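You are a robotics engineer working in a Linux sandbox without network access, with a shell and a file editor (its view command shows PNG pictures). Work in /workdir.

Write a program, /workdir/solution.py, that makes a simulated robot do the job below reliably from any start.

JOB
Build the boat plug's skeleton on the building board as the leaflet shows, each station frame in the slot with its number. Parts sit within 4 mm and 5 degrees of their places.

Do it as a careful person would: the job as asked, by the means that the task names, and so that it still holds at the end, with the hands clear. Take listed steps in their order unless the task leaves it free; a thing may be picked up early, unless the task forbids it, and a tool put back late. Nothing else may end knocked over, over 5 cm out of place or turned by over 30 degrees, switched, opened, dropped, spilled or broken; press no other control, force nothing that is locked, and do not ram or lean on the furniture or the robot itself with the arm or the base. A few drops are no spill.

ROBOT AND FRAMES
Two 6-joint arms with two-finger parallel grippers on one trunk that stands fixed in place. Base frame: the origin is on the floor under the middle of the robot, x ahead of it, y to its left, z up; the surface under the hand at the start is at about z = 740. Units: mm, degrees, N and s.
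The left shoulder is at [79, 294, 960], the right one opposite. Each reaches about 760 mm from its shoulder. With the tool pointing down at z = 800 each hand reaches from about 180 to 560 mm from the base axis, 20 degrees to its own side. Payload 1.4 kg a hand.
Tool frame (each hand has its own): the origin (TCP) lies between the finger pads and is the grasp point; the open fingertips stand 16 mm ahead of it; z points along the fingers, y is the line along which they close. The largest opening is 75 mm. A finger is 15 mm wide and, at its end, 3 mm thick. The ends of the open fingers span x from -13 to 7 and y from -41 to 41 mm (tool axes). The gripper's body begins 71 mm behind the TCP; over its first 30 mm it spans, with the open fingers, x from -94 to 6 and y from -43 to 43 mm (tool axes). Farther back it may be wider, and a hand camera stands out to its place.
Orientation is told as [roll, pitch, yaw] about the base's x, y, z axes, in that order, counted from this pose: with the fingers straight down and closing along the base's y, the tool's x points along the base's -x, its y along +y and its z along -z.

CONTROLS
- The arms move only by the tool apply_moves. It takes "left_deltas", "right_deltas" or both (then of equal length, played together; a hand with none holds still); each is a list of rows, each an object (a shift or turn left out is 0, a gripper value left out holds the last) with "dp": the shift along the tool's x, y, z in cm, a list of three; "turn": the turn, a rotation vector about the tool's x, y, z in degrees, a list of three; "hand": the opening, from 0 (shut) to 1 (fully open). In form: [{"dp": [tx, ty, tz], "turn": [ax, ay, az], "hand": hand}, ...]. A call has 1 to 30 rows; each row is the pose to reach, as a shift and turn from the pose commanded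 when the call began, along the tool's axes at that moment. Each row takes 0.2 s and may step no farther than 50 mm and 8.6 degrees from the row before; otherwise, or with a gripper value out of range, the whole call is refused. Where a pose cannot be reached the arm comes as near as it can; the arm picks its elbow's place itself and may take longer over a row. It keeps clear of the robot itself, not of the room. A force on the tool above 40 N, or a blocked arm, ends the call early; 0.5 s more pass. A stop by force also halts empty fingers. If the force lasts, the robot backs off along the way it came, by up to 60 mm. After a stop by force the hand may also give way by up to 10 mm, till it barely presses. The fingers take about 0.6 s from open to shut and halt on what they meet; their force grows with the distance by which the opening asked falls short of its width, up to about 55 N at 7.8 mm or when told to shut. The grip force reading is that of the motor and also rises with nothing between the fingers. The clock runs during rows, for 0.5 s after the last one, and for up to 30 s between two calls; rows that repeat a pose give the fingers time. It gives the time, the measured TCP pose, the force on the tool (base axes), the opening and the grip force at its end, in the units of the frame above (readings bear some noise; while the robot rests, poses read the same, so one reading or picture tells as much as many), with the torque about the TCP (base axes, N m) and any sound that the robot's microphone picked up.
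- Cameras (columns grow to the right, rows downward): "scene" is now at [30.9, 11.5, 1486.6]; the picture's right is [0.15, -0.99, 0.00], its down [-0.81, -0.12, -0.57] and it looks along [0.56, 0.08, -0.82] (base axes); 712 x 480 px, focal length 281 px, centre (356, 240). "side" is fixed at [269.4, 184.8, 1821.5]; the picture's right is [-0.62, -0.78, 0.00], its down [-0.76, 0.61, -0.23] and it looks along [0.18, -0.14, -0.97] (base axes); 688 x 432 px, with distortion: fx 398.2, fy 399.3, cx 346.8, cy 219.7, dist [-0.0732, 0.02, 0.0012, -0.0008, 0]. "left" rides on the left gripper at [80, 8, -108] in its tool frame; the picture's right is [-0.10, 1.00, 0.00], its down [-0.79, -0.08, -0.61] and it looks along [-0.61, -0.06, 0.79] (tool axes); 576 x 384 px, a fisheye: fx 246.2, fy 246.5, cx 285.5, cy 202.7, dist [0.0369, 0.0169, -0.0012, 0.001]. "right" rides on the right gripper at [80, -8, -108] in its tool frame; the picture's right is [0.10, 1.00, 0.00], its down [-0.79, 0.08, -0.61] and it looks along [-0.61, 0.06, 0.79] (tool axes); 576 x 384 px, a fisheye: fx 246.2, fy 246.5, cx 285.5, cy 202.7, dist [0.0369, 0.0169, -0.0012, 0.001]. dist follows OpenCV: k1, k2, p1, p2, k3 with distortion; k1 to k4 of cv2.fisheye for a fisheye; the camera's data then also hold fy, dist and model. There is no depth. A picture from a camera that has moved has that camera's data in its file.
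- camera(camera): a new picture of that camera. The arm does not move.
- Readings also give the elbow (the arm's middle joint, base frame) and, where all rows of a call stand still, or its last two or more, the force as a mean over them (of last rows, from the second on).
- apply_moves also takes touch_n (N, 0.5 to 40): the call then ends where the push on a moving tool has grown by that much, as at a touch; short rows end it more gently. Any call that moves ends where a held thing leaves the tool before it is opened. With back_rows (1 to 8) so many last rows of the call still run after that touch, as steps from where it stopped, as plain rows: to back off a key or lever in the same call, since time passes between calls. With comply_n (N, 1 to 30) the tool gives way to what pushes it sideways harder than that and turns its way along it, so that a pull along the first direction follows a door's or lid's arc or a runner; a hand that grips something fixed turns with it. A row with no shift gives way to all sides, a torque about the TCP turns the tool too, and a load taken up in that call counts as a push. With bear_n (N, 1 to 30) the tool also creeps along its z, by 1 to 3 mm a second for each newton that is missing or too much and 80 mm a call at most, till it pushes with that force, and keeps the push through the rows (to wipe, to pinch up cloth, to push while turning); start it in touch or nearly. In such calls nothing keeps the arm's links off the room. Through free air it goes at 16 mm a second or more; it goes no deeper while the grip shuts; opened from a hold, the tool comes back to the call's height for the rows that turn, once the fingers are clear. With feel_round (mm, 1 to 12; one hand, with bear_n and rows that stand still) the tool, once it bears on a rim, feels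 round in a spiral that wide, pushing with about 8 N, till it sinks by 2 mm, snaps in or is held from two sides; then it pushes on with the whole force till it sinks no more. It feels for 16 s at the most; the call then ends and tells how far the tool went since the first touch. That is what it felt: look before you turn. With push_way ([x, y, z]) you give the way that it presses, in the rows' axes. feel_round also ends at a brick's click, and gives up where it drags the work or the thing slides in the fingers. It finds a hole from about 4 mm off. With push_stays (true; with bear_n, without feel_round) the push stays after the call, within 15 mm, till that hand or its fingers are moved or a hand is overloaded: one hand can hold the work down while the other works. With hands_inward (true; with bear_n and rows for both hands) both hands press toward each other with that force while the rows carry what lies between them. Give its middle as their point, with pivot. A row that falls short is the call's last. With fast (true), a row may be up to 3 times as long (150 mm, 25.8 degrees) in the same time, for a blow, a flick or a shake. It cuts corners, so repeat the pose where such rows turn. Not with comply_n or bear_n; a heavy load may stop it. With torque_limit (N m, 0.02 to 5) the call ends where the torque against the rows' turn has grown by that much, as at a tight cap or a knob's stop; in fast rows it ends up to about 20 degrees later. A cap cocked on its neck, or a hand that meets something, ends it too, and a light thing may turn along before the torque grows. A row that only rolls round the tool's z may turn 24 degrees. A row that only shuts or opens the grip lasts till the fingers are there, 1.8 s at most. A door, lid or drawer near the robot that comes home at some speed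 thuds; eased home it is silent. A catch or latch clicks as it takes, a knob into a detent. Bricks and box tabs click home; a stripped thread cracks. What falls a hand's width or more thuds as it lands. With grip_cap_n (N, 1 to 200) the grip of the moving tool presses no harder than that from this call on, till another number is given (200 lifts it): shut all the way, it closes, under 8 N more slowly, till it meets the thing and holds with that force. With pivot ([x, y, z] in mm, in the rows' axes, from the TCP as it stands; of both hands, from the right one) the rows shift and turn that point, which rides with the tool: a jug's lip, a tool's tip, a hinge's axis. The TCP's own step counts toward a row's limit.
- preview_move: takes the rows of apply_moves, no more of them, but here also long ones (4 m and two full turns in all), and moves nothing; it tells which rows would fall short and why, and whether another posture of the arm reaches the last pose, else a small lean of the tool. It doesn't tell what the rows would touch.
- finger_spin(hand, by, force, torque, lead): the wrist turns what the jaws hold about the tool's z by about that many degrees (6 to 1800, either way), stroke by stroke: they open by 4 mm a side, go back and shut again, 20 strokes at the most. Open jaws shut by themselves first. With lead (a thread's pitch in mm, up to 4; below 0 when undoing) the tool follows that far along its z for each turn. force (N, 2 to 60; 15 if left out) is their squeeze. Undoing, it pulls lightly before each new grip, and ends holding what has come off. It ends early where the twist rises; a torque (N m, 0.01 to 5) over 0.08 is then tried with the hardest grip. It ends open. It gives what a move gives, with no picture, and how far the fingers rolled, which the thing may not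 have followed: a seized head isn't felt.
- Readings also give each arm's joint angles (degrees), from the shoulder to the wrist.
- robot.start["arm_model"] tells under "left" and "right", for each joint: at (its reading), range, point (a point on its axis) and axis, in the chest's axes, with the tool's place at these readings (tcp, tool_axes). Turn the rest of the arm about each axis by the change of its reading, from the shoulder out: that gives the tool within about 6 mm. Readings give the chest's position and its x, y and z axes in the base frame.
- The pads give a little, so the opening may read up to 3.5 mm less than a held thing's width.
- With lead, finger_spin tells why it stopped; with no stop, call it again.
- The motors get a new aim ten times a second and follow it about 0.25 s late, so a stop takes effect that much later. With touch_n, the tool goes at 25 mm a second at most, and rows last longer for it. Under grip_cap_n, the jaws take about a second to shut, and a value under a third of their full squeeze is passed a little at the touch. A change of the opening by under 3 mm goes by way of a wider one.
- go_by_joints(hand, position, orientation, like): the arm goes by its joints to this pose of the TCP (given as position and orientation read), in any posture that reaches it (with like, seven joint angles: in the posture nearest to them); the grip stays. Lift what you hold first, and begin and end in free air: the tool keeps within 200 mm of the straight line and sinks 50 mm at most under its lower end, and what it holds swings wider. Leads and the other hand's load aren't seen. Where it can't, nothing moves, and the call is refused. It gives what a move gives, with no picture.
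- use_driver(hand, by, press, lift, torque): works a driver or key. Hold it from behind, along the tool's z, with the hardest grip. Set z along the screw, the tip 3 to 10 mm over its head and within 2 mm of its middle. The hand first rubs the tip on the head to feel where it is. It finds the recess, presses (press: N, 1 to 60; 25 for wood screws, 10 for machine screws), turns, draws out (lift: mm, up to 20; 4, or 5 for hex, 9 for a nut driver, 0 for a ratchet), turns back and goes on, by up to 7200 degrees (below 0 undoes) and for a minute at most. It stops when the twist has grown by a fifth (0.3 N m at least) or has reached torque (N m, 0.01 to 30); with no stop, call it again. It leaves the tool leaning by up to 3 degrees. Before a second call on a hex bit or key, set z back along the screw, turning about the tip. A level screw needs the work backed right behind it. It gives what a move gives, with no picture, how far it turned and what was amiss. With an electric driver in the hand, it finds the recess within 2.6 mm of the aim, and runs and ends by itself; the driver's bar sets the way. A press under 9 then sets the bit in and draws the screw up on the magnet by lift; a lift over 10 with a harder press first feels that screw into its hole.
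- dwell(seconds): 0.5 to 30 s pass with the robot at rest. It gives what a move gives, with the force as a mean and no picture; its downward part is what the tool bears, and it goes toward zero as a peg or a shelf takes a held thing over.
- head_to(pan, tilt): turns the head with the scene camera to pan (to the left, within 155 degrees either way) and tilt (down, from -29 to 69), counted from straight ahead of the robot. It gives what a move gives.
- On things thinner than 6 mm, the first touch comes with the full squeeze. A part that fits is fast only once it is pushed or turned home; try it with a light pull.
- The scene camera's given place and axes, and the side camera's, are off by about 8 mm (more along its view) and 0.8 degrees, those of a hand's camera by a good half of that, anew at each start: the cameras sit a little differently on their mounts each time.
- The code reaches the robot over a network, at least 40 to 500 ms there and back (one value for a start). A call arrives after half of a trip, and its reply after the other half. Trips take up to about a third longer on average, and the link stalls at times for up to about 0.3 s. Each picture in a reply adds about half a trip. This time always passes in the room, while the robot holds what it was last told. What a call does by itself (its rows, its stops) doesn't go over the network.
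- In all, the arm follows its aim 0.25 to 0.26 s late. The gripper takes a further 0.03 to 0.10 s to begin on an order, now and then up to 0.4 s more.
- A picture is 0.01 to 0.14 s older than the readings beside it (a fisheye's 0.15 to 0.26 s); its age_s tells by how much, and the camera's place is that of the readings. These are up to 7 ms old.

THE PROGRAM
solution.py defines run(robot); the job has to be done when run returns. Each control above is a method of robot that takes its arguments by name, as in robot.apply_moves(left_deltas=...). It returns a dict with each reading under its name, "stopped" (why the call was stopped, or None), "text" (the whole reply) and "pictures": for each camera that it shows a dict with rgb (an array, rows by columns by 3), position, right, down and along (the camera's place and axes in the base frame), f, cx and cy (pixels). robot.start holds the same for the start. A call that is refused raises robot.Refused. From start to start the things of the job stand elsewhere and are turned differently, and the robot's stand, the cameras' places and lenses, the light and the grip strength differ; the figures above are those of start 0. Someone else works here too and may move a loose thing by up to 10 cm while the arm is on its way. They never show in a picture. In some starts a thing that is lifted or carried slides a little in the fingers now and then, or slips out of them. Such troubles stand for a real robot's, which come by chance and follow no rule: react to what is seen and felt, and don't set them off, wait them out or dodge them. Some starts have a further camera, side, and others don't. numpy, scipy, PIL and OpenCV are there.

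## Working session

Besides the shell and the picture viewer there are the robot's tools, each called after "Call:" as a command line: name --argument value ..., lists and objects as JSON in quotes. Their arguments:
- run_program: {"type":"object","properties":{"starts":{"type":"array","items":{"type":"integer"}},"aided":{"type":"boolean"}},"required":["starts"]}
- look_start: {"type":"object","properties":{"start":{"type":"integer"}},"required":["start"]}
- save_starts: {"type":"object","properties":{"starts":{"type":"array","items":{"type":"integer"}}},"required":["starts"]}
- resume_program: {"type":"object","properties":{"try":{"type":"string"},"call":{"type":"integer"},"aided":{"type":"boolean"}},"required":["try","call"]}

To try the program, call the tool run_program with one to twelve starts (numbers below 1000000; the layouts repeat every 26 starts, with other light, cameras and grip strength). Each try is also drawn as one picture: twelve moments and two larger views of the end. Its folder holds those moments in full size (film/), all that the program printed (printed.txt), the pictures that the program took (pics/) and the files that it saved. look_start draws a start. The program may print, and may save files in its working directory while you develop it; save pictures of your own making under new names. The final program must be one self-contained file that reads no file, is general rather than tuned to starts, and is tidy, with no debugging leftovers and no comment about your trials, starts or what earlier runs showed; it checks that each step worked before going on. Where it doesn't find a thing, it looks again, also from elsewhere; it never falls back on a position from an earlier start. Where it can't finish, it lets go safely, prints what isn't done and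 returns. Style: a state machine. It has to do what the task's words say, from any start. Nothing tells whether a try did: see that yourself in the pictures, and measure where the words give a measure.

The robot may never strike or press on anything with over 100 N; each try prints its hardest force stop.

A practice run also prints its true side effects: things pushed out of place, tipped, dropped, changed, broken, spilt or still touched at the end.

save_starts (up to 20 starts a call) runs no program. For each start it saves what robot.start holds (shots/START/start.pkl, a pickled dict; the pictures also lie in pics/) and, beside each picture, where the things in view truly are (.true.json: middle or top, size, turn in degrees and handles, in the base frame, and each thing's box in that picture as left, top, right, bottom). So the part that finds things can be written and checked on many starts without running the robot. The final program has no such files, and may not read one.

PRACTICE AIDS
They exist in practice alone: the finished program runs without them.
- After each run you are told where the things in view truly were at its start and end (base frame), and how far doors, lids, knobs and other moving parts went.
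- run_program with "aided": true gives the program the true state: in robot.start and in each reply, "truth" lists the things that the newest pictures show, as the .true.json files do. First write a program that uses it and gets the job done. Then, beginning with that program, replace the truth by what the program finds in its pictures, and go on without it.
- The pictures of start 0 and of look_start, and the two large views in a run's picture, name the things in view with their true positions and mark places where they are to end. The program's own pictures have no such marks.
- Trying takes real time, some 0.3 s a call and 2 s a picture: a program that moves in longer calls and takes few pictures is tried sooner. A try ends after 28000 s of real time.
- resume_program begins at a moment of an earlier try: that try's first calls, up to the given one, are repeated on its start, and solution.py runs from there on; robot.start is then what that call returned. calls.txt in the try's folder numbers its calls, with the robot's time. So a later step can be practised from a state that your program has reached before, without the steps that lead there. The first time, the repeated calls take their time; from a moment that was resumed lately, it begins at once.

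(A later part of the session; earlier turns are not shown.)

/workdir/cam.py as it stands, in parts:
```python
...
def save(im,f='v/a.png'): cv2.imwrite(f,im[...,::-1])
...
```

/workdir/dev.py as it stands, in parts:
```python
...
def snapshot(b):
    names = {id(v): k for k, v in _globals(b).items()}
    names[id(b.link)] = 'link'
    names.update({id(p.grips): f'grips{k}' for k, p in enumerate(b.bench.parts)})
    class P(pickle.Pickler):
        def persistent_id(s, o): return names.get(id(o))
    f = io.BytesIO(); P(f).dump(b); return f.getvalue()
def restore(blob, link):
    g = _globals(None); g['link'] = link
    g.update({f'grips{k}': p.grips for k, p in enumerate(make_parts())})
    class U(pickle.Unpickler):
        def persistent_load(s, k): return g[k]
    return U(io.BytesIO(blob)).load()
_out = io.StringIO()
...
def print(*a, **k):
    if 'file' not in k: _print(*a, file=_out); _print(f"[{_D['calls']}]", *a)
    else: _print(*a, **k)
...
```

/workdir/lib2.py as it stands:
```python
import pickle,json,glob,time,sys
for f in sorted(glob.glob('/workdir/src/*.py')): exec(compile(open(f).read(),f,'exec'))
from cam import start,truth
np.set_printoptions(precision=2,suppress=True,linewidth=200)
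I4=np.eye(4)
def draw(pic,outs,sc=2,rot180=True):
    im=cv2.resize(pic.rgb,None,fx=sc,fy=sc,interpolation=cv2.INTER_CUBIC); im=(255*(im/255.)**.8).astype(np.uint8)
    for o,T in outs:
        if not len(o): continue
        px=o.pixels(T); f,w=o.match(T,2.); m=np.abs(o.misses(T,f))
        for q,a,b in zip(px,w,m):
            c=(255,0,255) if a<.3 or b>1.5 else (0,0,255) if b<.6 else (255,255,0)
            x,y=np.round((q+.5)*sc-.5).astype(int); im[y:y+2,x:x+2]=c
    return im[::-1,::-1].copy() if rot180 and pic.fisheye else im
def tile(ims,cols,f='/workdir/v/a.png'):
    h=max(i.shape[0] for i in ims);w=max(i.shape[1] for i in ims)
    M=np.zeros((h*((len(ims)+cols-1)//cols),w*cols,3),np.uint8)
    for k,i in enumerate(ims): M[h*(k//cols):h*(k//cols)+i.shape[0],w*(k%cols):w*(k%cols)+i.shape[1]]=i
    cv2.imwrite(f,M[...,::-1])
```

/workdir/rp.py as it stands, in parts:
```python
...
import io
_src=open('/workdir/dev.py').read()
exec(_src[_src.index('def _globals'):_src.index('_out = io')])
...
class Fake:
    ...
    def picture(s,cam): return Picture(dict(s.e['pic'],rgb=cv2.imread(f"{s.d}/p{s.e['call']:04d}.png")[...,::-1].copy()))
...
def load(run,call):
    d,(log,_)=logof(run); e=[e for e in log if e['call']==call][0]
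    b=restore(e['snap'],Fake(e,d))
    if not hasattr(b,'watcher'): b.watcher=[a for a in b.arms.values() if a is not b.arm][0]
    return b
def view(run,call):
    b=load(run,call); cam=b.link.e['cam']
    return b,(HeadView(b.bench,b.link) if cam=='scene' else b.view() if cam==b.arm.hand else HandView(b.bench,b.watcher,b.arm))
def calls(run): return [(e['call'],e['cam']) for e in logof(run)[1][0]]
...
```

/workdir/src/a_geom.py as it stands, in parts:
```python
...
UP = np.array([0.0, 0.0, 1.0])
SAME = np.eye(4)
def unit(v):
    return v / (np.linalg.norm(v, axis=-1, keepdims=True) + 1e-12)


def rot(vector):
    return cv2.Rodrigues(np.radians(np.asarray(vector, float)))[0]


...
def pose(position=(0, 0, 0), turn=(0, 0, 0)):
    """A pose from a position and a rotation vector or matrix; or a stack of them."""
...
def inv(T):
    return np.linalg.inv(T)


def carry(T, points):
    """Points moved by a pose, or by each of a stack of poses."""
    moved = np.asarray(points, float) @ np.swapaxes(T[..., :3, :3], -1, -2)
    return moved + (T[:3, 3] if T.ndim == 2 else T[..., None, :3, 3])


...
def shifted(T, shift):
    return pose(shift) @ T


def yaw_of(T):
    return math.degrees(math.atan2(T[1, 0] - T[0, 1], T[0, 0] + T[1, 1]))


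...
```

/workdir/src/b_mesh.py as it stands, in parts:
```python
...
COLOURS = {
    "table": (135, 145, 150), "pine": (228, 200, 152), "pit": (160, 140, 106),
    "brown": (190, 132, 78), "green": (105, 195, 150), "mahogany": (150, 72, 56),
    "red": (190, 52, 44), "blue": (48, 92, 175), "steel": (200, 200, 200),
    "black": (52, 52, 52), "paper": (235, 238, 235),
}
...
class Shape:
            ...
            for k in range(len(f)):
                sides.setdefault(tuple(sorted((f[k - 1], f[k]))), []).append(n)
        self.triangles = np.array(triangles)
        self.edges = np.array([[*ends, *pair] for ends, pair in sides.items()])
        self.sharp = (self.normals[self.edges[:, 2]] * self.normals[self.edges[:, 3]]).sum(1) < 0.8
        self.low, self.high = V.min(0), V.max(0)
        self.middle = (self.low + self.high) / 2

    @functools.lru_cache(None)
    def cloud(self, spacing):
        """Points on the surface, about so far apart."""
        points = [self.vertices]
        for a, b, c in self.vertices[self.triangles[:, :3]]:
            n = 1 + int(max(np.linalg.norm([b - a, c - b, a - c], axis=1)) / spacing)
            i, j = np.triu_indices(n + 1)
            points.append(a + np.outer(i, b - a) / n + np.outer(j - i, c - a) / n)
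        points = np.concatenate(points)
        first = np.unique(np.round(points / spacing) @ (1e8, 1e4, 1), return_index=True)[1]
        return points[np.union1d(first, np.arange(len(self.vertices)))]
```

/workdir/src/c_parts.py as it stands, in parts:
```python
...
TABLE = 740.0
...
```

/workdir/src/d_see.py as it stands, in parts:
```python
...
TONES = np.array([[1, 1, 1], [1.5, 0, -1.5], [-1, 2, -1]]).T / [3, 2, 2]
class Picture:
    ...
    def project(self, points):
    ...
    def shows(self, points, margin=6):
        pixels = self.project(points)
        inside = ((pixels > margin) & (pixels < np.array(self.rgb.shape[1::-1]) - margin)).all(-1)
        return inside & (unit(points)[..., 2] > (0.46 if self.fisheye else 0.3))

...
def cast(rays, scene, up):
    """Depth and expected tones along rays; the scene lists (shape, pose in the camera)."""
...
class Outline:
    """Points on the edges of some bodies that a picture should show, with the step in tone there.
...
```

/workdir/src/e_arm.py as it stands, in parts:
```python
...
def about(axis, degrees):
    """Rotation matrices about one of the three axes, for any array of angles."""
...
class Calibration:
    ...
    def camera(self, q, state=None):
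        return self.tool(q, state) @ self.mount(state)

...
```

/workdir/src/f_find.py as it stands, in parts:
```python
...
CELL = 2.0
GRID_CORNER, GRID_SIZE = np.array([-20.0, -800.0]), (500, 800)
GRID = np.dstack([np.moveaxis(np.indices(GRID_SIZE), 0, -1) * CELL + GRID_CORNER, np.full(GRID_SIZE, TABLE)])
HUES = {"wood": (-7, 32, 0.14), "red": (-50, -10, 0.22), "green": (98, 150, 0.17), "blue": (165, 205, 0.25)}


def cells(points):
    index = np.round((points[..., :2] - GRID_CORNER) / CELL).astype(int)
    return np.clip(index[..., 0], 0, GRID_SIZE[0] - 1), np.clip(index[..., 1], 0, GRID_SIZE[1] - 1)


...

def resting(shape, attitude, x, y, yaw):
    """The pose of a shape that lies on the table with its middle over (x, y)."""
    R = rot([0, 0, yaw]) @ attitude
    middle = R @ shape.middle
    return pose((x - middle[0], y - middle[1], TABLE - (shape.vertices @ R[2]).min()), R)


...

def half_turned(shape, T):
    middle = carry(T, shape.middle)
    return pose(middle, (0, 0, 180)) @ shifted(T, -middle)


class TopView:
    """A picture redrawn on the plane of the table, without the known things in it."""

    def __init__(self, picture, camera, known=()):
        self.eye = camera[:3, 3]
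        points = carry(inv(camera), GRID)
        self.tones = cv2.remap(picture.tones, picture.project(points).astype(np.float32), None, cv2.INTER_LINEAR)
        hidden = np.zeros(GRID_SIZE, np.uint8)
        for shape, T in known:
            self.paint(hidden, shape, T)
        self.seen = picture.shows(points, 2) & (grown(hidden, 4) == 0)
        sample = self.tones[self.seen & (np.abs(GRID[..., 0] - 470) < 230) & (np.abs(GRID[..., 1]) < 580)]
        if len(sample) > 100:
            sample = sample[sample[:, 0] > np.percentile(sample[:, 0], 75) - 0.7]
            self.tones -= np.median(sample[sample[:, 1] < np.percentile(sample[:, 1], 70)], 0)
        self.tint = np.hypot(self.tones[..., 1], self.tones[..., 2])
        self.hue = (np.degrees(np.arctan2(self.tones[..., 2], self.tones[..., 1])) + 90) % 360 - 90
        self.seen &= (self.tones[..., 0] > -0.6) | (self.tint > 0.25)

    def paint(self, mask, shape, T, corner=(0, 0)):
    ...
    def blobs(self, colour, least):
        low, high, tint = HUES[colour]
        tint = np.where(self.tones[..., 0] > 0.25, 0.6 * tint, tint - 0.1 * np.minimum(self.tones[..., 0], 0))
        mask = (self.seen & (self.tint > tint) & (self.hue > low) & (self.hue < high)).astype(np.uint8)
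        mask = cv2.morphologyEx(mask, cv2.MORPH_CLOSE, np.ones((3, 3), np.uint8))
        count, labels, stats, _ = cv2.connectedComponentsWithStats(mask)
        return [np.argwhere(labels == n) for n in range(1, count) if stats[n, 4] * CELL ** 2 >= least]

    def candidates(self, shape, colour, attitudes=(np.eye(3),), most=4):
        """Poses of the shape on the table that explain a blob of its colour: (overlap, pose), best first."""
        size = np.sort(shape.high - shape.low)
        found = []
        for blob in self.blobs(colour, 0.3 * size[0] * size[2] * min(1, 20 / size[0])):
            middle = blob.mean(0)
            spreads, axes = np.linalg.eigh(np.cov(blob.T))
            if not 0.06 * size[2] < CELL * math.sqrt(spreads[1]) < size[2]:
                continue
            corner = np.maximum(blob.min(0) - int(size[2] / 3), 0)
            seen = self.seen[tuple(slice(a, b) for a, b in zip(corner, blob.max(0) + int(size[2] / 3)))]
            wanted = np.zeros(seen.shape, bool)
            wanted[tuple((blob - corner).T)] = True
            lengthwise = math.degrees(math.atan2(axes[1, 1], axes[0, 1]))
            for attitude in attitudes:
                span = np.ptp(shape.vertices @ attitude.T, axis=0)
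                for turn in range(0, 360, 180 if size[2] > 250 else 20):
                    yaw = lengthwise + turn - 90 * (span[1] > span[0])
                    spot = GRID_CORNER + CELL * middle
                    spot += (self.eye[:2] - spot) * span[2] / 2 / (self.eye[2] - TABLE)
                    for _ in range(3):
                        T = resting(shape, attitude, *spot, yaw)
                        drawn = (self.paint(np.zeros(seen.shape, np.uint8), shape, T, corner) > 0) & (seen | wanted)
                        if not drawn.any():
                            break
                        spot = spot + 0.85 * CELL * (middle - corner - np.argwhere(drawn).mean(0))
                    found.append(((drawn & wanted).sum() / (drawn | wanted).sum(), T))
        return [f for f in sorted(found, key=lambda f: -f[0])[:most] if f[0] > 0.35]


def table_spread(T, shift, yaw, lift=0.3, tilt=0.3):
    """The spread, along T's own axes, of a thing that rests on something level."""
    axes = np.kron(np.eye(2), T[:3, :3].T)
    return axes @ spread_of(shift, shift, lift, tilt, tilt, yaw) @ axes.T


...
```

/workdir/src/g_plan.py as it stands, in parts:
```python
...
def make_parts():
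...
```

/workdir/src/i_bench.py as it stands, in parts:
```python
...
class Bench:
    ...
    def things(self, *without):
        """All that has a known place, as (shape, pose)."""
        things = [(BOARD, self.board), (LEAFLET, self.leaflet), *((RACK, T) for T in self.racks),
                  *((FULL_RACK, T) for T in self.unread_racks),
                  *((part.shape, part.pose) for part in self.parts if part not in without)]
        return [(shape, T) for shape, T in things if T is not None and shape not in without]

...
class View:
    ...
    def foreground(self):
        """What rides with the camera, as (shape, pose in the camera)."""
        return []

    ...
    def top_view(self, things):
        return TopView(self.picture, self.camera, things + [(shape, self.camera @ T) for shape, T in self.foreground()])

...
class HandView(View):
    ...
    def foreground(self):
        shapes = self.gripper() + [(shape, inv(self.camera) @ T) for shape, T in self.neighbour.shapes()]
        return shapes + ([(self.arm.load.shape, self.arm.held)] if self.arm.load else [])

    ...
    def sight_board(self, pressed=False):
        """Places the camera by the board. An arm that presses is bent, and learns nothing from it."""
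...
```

View /workdir/v/a.png

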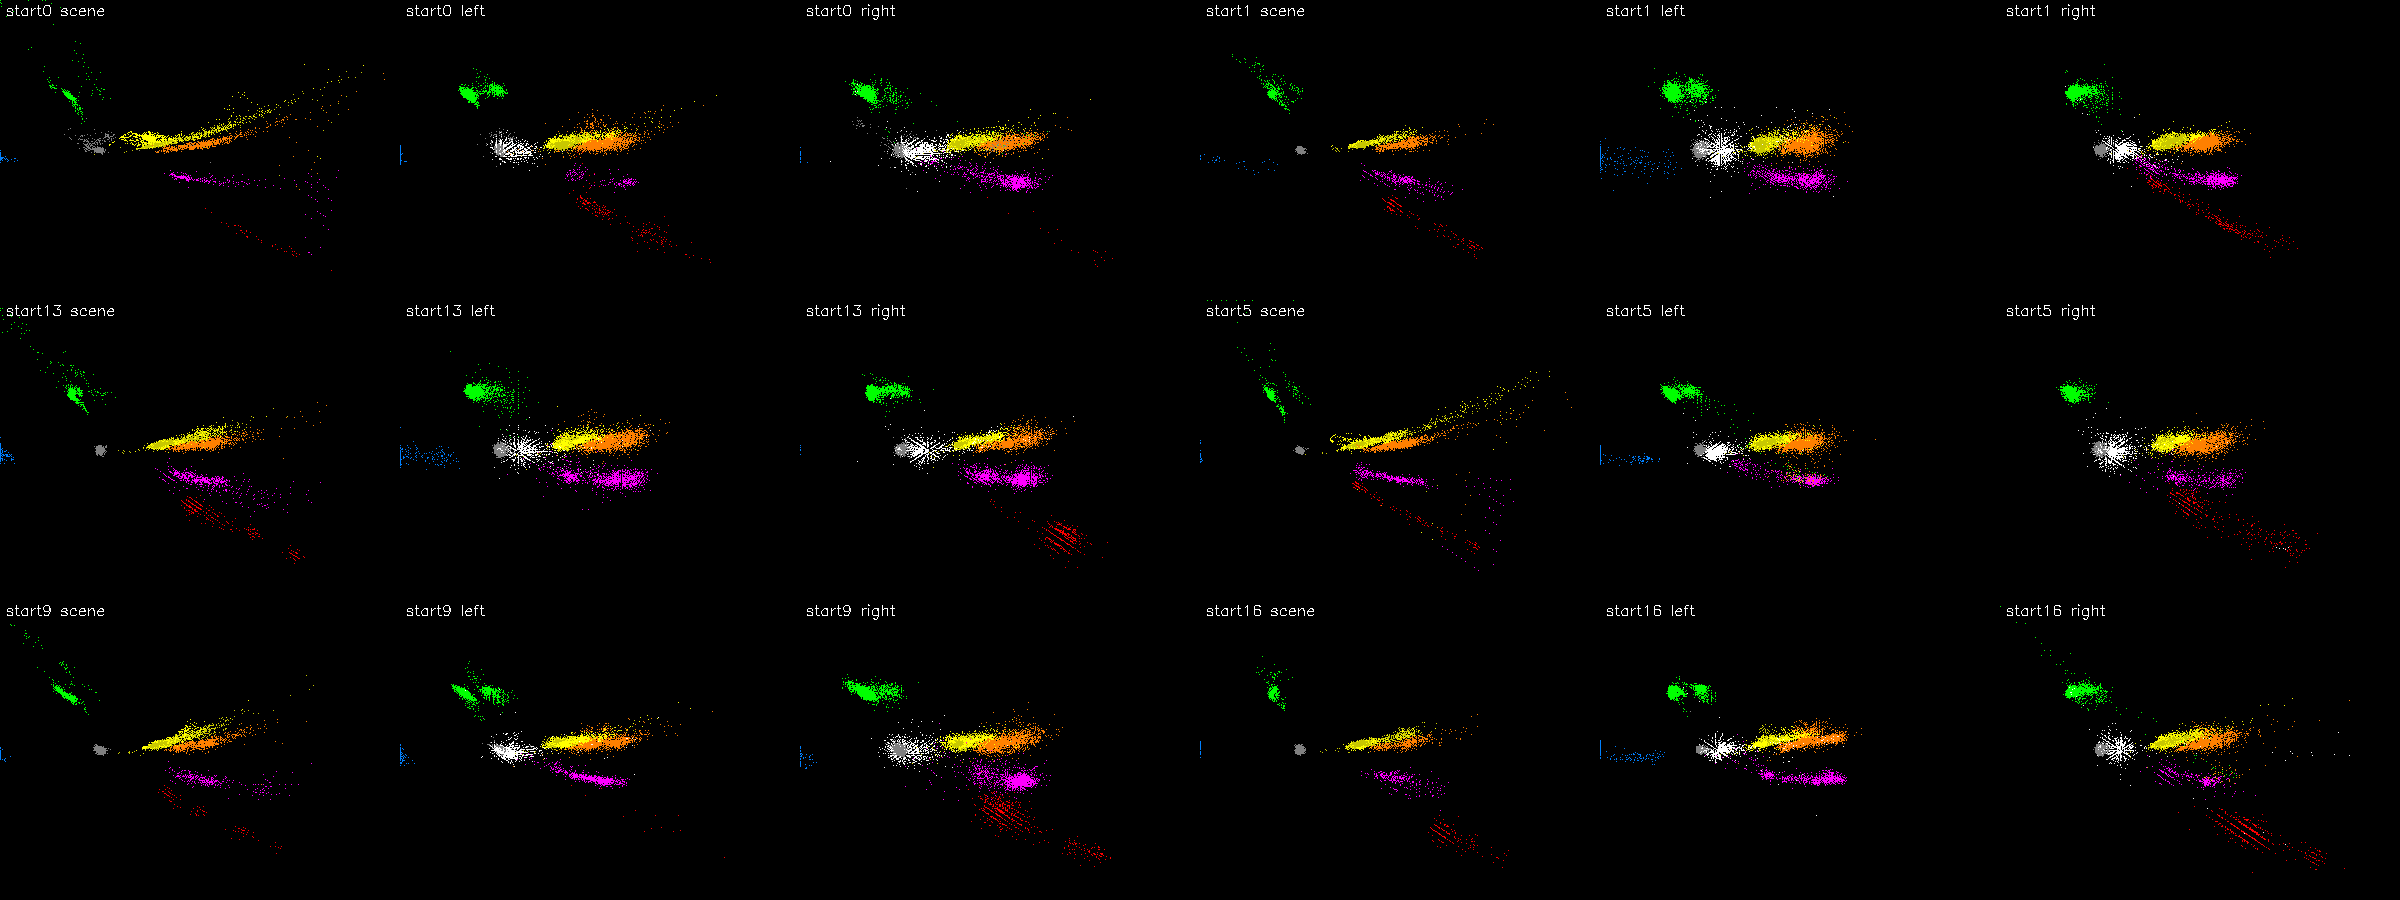

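```bash
cd /workdir && cat > col2.py <<'E'
exec(open('rp.py').read())
names=list(COLOURS); P=np.array([np.log(COLOURS[n])@TONES for n in names])
X=[]
for run in sys.argv[1:]:
    cs=calls(run)
    for kind in ('scene','left','right'):
        some=[c for c,k in cs if k==kind and c>40]
        for c in some[::max(1,len(some)//3)][:3]:
            b,v=view(run,c)
            if kind!='scene': v.sight_board()
            pic=v.picture; px=np.moveaxis(np.indices(pic.rgb.shape[1::-1]),0,-1)[::2,::2]
            rays=pic.rays(px.reshape(-1,2)); back=inv(v.camera)
            d,t=cast(rays,[(s,back@T) for s,T in b.bench.things()]+v.foreground(),back[:3,2])
            lab=np.linalg.norm(t[:,None,1:]-P[:,1:],axis=2).argmin(1).reshape(px.shape[:2]).astype(np.uint8)
            lab[lab==2]=1
            spot=v.camera[:3,3]+(rays@v.camera[:3,:3].T)*((TABLE-v.camera[2,3])/(rays@v.camera[2,:3]))[:,None]
            ok=((d<1e5)|((abs(spot[:,0]-450)<200)&(abs(spot[:,1])<500)&(rays@v.camera[2,:3]<0))).reshape(lab.shape)&pic.shows(rays).reshape(lab.shape)
            k=np.ones((3,3),np.uint8); ok&=cv2.erode(lab,k)==cv2.dilate(lab,k)
            seen=cv2.GaussianBlur(pic.tones,(0,0),1)[px[...,1],px[...,0]]
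            if (ok&(lab==0)).sum()<100: continue
            seen=seen-np.median(seen[ok&(lab==0)],0)
            for n in range(len(names)):
                q=seen[ok&(lab==n)]; q=q[::1+len(q)//400]; X+=[(*a,n,kind=='scene') for a in q]
np.save('col.npy',np.array(X))
E
mv src src_new && cp -r src_v019 src && python3 col2.py 019_start{0,1,13,5,9,16,7,10,14,15}; rm -r src && mv src_new src
python3 - <<'E'
import numpy as np
from scipy.optimize import minimize
X=np.load('/workdir/col.npy'); names="table pine pit brown green mahogany red blue steel black paper".split()
for sc in (0,1):
  for n,nm in enumerate(names):
    q=X[(X[:,3]==n)&(X[:,4]==sc)]
    if len(q)>50: print(sc,nm,len(q),'hue',np.percentile((np.degrees(np.arctan2(q[:,2],q[:,1]))+90)%360-90,[3,15,50,85,97]).round(),'tint',np.percentile(np.hypot(q[:,1],q[:,2]),[3,15,50,85,97]).round(2),'t0',np.percentile(q[:,0],[3,50,97]).round(2))
S=X[(X[:,3]==1)|(X[:,3]==3)]; y=np.where(S[:,3]==3,1,-1); F=np.c_[S[:,:3],np.ones(len(S))]
w=minimize(lambda w:np.logaddexp(0,-y*(F@w)).mean(),np.zeros(4)).x; print(w,[(np.sign(F@w)==y)[(y==k)&(S[:,4]==s)].mean().round(3) for s in (0,1) for k in(-1,1)])
E
```

```text
0 table 23222 hue [-78. -37.  90. 203. 257.] tint [0.   0.   0.01 0.01 0.05] t0 [-0.64 -0.    0.26]
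0 pine 22610 hue [ 3.  5.  6.  8. 10.] tint [0.27 0.3  0.32 0.41 0.49] t0 [-0.93 -0.01  0.52]
0 brown 21500 hue [1. 2. 4. 5. 7.] tint [0.42 0.46 0.52 0.61 0.67] t0 [-1.19 -0.52  0.22]
0 green 18753 hue [ 78.  94. 116. 120. 124.] tint [0.25 0.29 0.31 0.33 0.36] t0 [-1.03 -0.22  0.39]
0 mahogany 9568 hue [-21. -19. -16. -14. -12.] tint [0.28 0.4  0.54 0.64 0.69] t0 [-1.38 -0.55 -0.17]
0 red 3525 hue [-33. -32. -30. -28. -26.] tint [0.32 0.48 0.7  0.93 1.11] t0 [-1.36 -0.75  0.19]
0 blue 2660 hue [178. 181. 183. 187. 192.] tint [0.25 0.35 0.52 0.62 0.67] t0 [-1.28 -0.91 -0.33]
0 steel 20056 hue [-44. -23.  -6.   9. 159.] tint [0.01 0.04 0.08 0.12 0.19] t0 [-1.61 -0.88  0.52]
0 black 20448 hue [-39. -19.  -4.   9. 164.] tint [0.01 0.04 0.09 0.14 0.24] t0 [-1.62 -0.88  0.36]
0 paper 18530 hue [-12.  -7.  -4.   6.  31.] tint [0.08 0.1  0.13 0.34 0.44] t0 [-0.37  0.47  0.73]
1 table 11706 hue [-77. -38.  93. 198. 256.] tint [0.   0.   0.01 0.01 0.06] t0 [-0.69 -0.    0.12]
1 pine 11009 hue [ 4.  5.  6.  9. 15.] tint [0.24 0.29 0.31 0.39 0.51] t0 [-0.62  0.14  0.44]
1 brown 7121 hue [1. 2. 3. 5. 6.] tint [0.43 0.47 0.53 0.58 0.64] t0 [-0.93 -0.48  0.17]
1 green 4911 hue [ 97. 112. 117. 119. 124.] tint [0.27 0.29 0.31 0.34 0.41] t0 [-0.81  0.12  0.3 ]
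1 mahogany 3375 hue [-23. -19. -17. -15. -14.] tint [0.38 0.46 0.54 0.61 0.66] t0 [-1.41 -0.84 -0.29]
1 red 1357 hue [-33. -32. -30. -29. -28.] tint [0.4  0.51 0.7  0.95 1.04] t0 [-1.09 -0.84 -0.45]
1 blue 468 hue [179. 181. 183. 186. 192.] tint [0.29 0.46 0.54 0.6  0.65] t0 [-1.01 -0.79 -0.34]
1 paper 11316 hue [-13.  -7.  -3.   5.  25.] tint [0.06 0.09 0.13 0.26 0.44] t0 [-0.41  0.38  0.55]
[   0.24780878   46.8856693  -116.2689667   -15.9675169 ] [np.float64(0.964), np.float64(0.956), np.float64(0.983), np.float64(0.99)]
```

```bash
cd /workdir && cat > ed.py <<'E'
def sub(f,a,b,n=1):
    f='/workdir/src/'+[x for x in __import__('os').listdir('/workdir/src') if x.startswith(f)][0] if len(f)==1 else f
    s=open(f).read(); assert s.count(a)>=1,(f,a); open(f,'w').write(s.replace(a,b,n))
def span(f,a,b,new):
    f='/workdir/src/'+[x for x in __import__('os').listdir('/workdir/src') if x.startswith(f)][0] if len(f)==1 else f
    s=open(f).read(); i=s.index(a); j=s.index(b,i) if b else len(s); open(f,'w').write(s[:i]+new+s[j:])
E
python3 - <<'E'
from ed import *
sub('f','''HUES = {"wood": (-7, 32, 0.14), "red": (-50, -10, 0.22), "green": (98, 150, 0.17), "blue": (165, 205, 0.25)}
''','''HUES = {"wood": (-7, 32, 0.14), "mahogany": (-23.5, -9, 0.22), "red": (-50, -23.5, 0.22),
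        "green": (88, 150, 0.17), "blue": (165, 205, 0.25)}


def coloured(tones, colour):
    """Where tones, counted from those of the table, are of a colour. Wood is either pine or brown."""
    light, warm, green = np.moveaxis(tones, -1, 0)
    low, high, least = HUES.get(colour, HUES["wood"])
    hue = (np.degrees(np.arctan2(green, warm)) + 90) % 360 - 90
    least = np.where(light > 0.25, 0.6 * least, least - 0.1 * np.minimum(light, 0))
    mask = (np.hypot(warm, green) > least) & (hue > low) & (hue < high)
    return mask if colour in HUES else mask & ((warm - 2.5 * green > 0.34) == (colour == "brown"))
''')
sub('f','''            sample = sample[sample[:, 0] > np.percentile(sample[:, 0], 75) - 0.7]
            self.tones -= np.median(sample[sample[:, 1] < np.percentile(sample[:, 1], 70)], 0)
        self.tint = np.hypot(self.tones[..., 1], self.tones[..., 2])
        self.hue = (np.degrees(np.arctan2(self.tones[..., 2], self.tones[..., 1])) + 90) % 360 - 90
        self.seen &= (self.tones[..., 0] > -0.6) | (self.tint > 0.25)
''','''            sample = sample[sample[:, 0] > np.percentile(sample[:, 0], 75) - 0.7]
            self.table_tones = np.median(sample[sample[:, 1] < np.percentile(sample[:, 1], 70)], 0)
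        self.tones -= self.table_tones
        self.seen &= ~murky(self.tones)
''')
sub('f','''        if len(sample) > 100:''','''        self.table_tones = np.log(COLOURS["table"]) @ TONES
        if len(sample) > 100:''')
sub('f','''def cells(''','''def murky(tones):
    """Where tones are too dark and grey to tell anything: the robot's own body, or deep shadow."""
    return (tones[..., 0] < -0.6) & (np.linalg.norm(tones[..., 1:], axis=-1) < 0.25)


def cells(''')
sub('f','''        low, high, tint = HUES[colour]
        tint = np.where(self.tones[..., 0] > 0.25, 0.6 * tint, tint - 0.1 * np.minimum(self.tones[..., 0], 0))
        mask = (self.seen & (self.tint > tint) & (self.hue > low) & (self.hue < high)).astype(np.uint8)
''','''        mask = (self.seen & coloured(self.tones, colour)).astype(np.uint8)
''')
span('f','def resting(','def half_turned','''def resting(shape, x, y, yaw):
    """The pose of a shape that stands on the table with its middle over (x, y)."""
    middle = rot([0, 0, yaw]) @ shape.middle
    return pose((x - middle[0], y - middle[1], TABLE), (0, 0, yaw))


def put_down(shape, T):
    """The pose nearest to T in which the shape stands on the table."""
    return resting(shape, *carry(T, shape.middle)[:2], yaw_of(T))


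''')
span('f','def half_turned','class TopView','''def half_turned(shape, T, axis=UP):
    return T @ pose(shape.middle, 180 * axis) @ pose(-shape.middle)


''')
sub('f','colour, attitudes=(np.eye(3),), most=4','colour, most=4')
sub('f','''        size = np.sort(shape.high - shape.low)
''','''        span = shape.high - shape.low
        size = np.sort(span)
''')
span('f','            for attitude in attitudes:','        return [f for f in sorted','''            for turn in range(0, 360, 180 if size[2] > 250 else 20):
                yaw = lengthwise + turn - 90 * (span[1] > span[0])
                spot = GRID_CORNER + CELL * middle
                spot += (self.eye[:2] - spot) * span[2] / 2 / (self.eye[2] - TABLE)
                for _ in range(3):
                    T = resting(shape, *spot, yaw)
                    drawn = (self.paint(np.zeros(seen.shape, np.uint8), shape, T, corner) > 0) & (seen | wanted)
                    if not drawn.any():
                        break
                    spot = spot + 0.85 * CELL * (middle - corner - np.argwhere(drawn).mean(0))
                found.append(((drawn & wanted).sum() / (drawn | wanted).sum(), T))
''')
sub('f','''def table_spread(''','''class Traces:
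    """A view's vote on where a lost part is: for its colour where nothing known has it, against other colours."""

    def __init__(self, view, colour, things):
        self.picture, self.back = view.picture, inv(view.camera)
        rows, columns = np.indices(self.picture.rgb.shape[:2])[:, ::2, ::2]
        rays = self.picture.rays(np.stack([columns, rows], -1))
        scene = [(shape, self.back @ T) for shape, T in things] + view.foreground()
        depth, expected = cast(rays.reshape(-1, 3), scene, self.back[:3, 2])
        self.depth, expected = depth.reshape(rows.shape), expected.reshape(rays.shape) - np.log(COLOURS["table"]) @ TONES
        printed = (self.depth < 1e5) & (np.linalg.norm(expected[..., 1:], axis=-1) < 0.15)
        known = cv2.dilate((coloured(expected, colour) | printed).astype(np.uint8), np.ones((3, 3), np.uint8))
        tones = cv2.GaussianBlur(self.picture.tones, (0, 0), 0.8)[::2, ::2] - view.top_view(things).table_tones
        self.votes = np.where(coloured(tones, colour), 1.0 - known, murky(tones) - 1.0) * self.picture.shows(rays, 2)

    def at(self, points):
        """The votes at points in the camera; none where a known thing stands before them."""
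        column, row = np.moveaxis(np.round(self.picture.project(points) / 2).astype(int), -1, 0)
        pixel = np.clip(row, 0, self.votes.shape[0] - 1), np.clip(column, 0, self.votes.shape[1] - 1)
        return self.votes[pixel] * (np.linalg.norm(points, axis=-1) < self.depth[pixel] + 6) * (points[..., 2] > 10)

    def support(self, shape, poses):
        """The votes within the shape's silhouette, at each of the poses."""
        points, normals = shape.patches()
        poses = self.back @ poses
        points, normals = carry(poses, points), normals @ np.swapaxes(poses[:, :3, :3], 1, 2)
        return (self.at(points) * np.maximum(-(unit(points) * normals).sum(-1), 0)).mean(1)


def likely_poses(shape, traces, low, high):
    """Poses, in any attitude, that get the most votes within a box: random tries, bettered by shrinking steps."""
    random = np.random.default_rng(0)

    def placed(middles, turns):
        poses = pose(np.clip(middles, low, high), turns) @ pose(-shape.middle)
        lowest = (poses[:, 2, :3] @ shape.vertices.T).min(1) + poses[:, 2, 3]
        return shifted(poses, UP * np.maximum(TABLE - lowest, 0)[:, None])

    def votes(poses):
        return sum(trace.support(shape, poses) for trace in traces)

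    spots = random.uniform(low, high, (200000, 3))
    spots = spots[np.argsort(-sum(trace.at(carry(trace.back, spots)) for trace in traces))[:200]]
    turns = (about(2, random.uniform(0, 360, 4000)) @ Rotation.from_rotvec(random.normal(0, 0.25, (4000, 3))).as_matrix()
             @ random.choice(Rotation.create_group("O").as_matrix(), 4000))
    poses = placed(random.choice(spots, 4000), turns)
    merits, size = votes(poses), np.linalg.norm(shape.high - shape.low)
    for step, count in zip(np.geomspace(0.25, 0.02, 36), np.geomspace(120, 16, 36).astype(int)):
        poses = poses[np.argsort(-merits)[:count]]
        steps = random.normal(0, step, (12, count, 6)) * (random.random((12, count, 6)) < 0.5)
        steps[0] = 0
        tries = poses @ pose(shape.middle + 0.4 * size * steps[..., :3],
                             Rotation.from_rotvec(1.5 * steps[..., 3:].reshape(-1, 3)).as_matrix().reshape(12, count, 3, 3))
        tries = placed(tries[..., :3, 3].reshape(-1, 3), tries[..., :3, :3].reshape(-1, 3, 3))
        merits = votes(tries).reshape(12, count)
        poses, merits = tries.reshape(12, count, 4, 4)[merits.argmax(0), np.arange(count)], merits.max(0)
    return [poses[n] for n in np.argsort(-merits) if merits[n] > max(0.7 * merits.max(), 0.03)]


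def table_spread(''')
sub('b','''    @functools.lru_cache(None)
    def cloud(''','''    @functools.lru_cache(None)
    def patches(self, count=240):
        """Points strewn evenly over the surface, with their normals."""
        a, b, c = (self.vertices[self.triangles[:, k]] for k in range(3))
        areas = np.linalg.norm(np.cross(b - a, c - a), axis=1).cumsum()
        n = np.searchsorted(areas, (np.arange(count) + 0.5) / count * areas[-1])
        u, v = np.sort(np.outer(np.arange(count), (0.7549, 0.5698)) % 1).T[..., None]
        return a[n] * u + b[n] * (v - u) + c[n] * (1 - v), self.normals[self.triangles[n, 3]]

    @functools.lru_cache(None)
    def cloud(''')
E
python3 - <<'E'
s=open('/workdir/dev.py').read()
s=s.replace('''    names.update({id(p.grips): f'grips{k}' for k, p in enumerate(b.bench.parts)})''','''    names.update({id(p.grips): f'grips{k}' for k, p in enumerate(b.bench.parts)})
    names.update({id(p.spare_grips): f'spare{k}' for k, p in enumerate(b.bench.parts)})''')
s=s.replace('''    g.update({f'grips{k}': p.grips for k, p in enumerate(make_parts())})
''','''    fresh = make_parts()
    g.update({f'grips{k}': p.grips for k, p in enumerate(fresh)})
    g.update({f'spare{k}': p.spare_grips for k, p in enumerate(fresh)})
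''')
s=s.replace('''    return U(io.BytesIO(blob)).load()''','''    b = U(io.BytesIO(blob)).load()
    for p, q in zip(b.bench.parts, fresh):
        p.colour = q.colour
        for k, v in vars(q).items():
            if not hasattr(p, k): setattr(p, k, copy.copy(v) if isinstance(v, list) else v)
    if link is not None: link.arms = list(b.arms.values())
    return b''')
open('/workdir/dev.py','w').write(s)
E
cat > h1.py <<'E'
exec(open('rp.py').read())
run='019_start0'
print([c for c in calls(run) if 170<c[0]<222])
V=[]
for c in map(int,sys.argv[1:]):
    b,v=view(run,c)
    if isinstance(v,HandView): v.sight_board()
    V.append(v)
part=b.bench.parts[4]; part.pose=None
t=time.time(); tr=[Traces(v,part.colour,b.bench.things()) for v in V]; print(time.time()-t)
P=likely_poses(part.shape,tr,(150,-550,740),(700,550,900)); print(time.time()-t,len(P))
for T in P[:6]: print(carry(T,part.shape.middle),T[2,:3],T[0,:3],sum(t.support(part.shape,T[None]) for t in tr))
ims=[]
for v,t in zip(V,tr):
    im=cv2.resize(v.picture.rgb,None,fx=1,fy=1); o=Outline(v.picture,[(part.shape,SAME)],inv(v.camera)@P[0],[],UP,2)
    ims+=[draw(v.picture,[(o,inv(v.camera)@P[0])],1,False),np.dstack([cv2.resize((t.votes*127+127).astype(np.uint8),None,fx=2,fy=2,interpolation=0)]*3)]
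tile(ims,4)
E
python3 h1.py 172 181 183 185
```

```text
[(172, 'scene'), (174, 'scene'), (176, 'scene'), (178, 'scene'), (181, 'right'), (183, 'right'), (185, 'right'), (187, 'right'), (194, 'scene'), (196, 'scene'), (198, 'scene'), (200, 'scene'), (203, 'right'), (205, 'right'), (207, 'right'), (209, 'right'), (214, 'left'), (216, 'left'), (218, 'left'), (220, 'left')]
0.6191973686218262
3.5923032760620117 16
[ 599.6  -241.01  772.8 ] [ 0.28 -0.89 -0.36] [-0.8  -0.43  0.43] [0.59]
[ 604.08 -236.33  774.22] [ 0.34 -0.88 -0.34] [-0.84 -0.45  0.31] [0.59]
[ 602.72 -240.83  771.08] [ 0.29 -0.9  -0.32] [-0.81 -0.41  0.43] [0.59]
[ 601.95 -246.23  766.52] [-0.1   0.88 -0.46] [0.71 0.39 0.59] [0.58]
[ 601.8  -237.9   778.21] [ 0.39 -0.84 -0.36] [-0.84 -0.49  0.23] [0.58]
[ 602.06 -245.97  766.48] [-0.12  0.88 -0.46] [0.71 0.4  0.58] [0.58]
```

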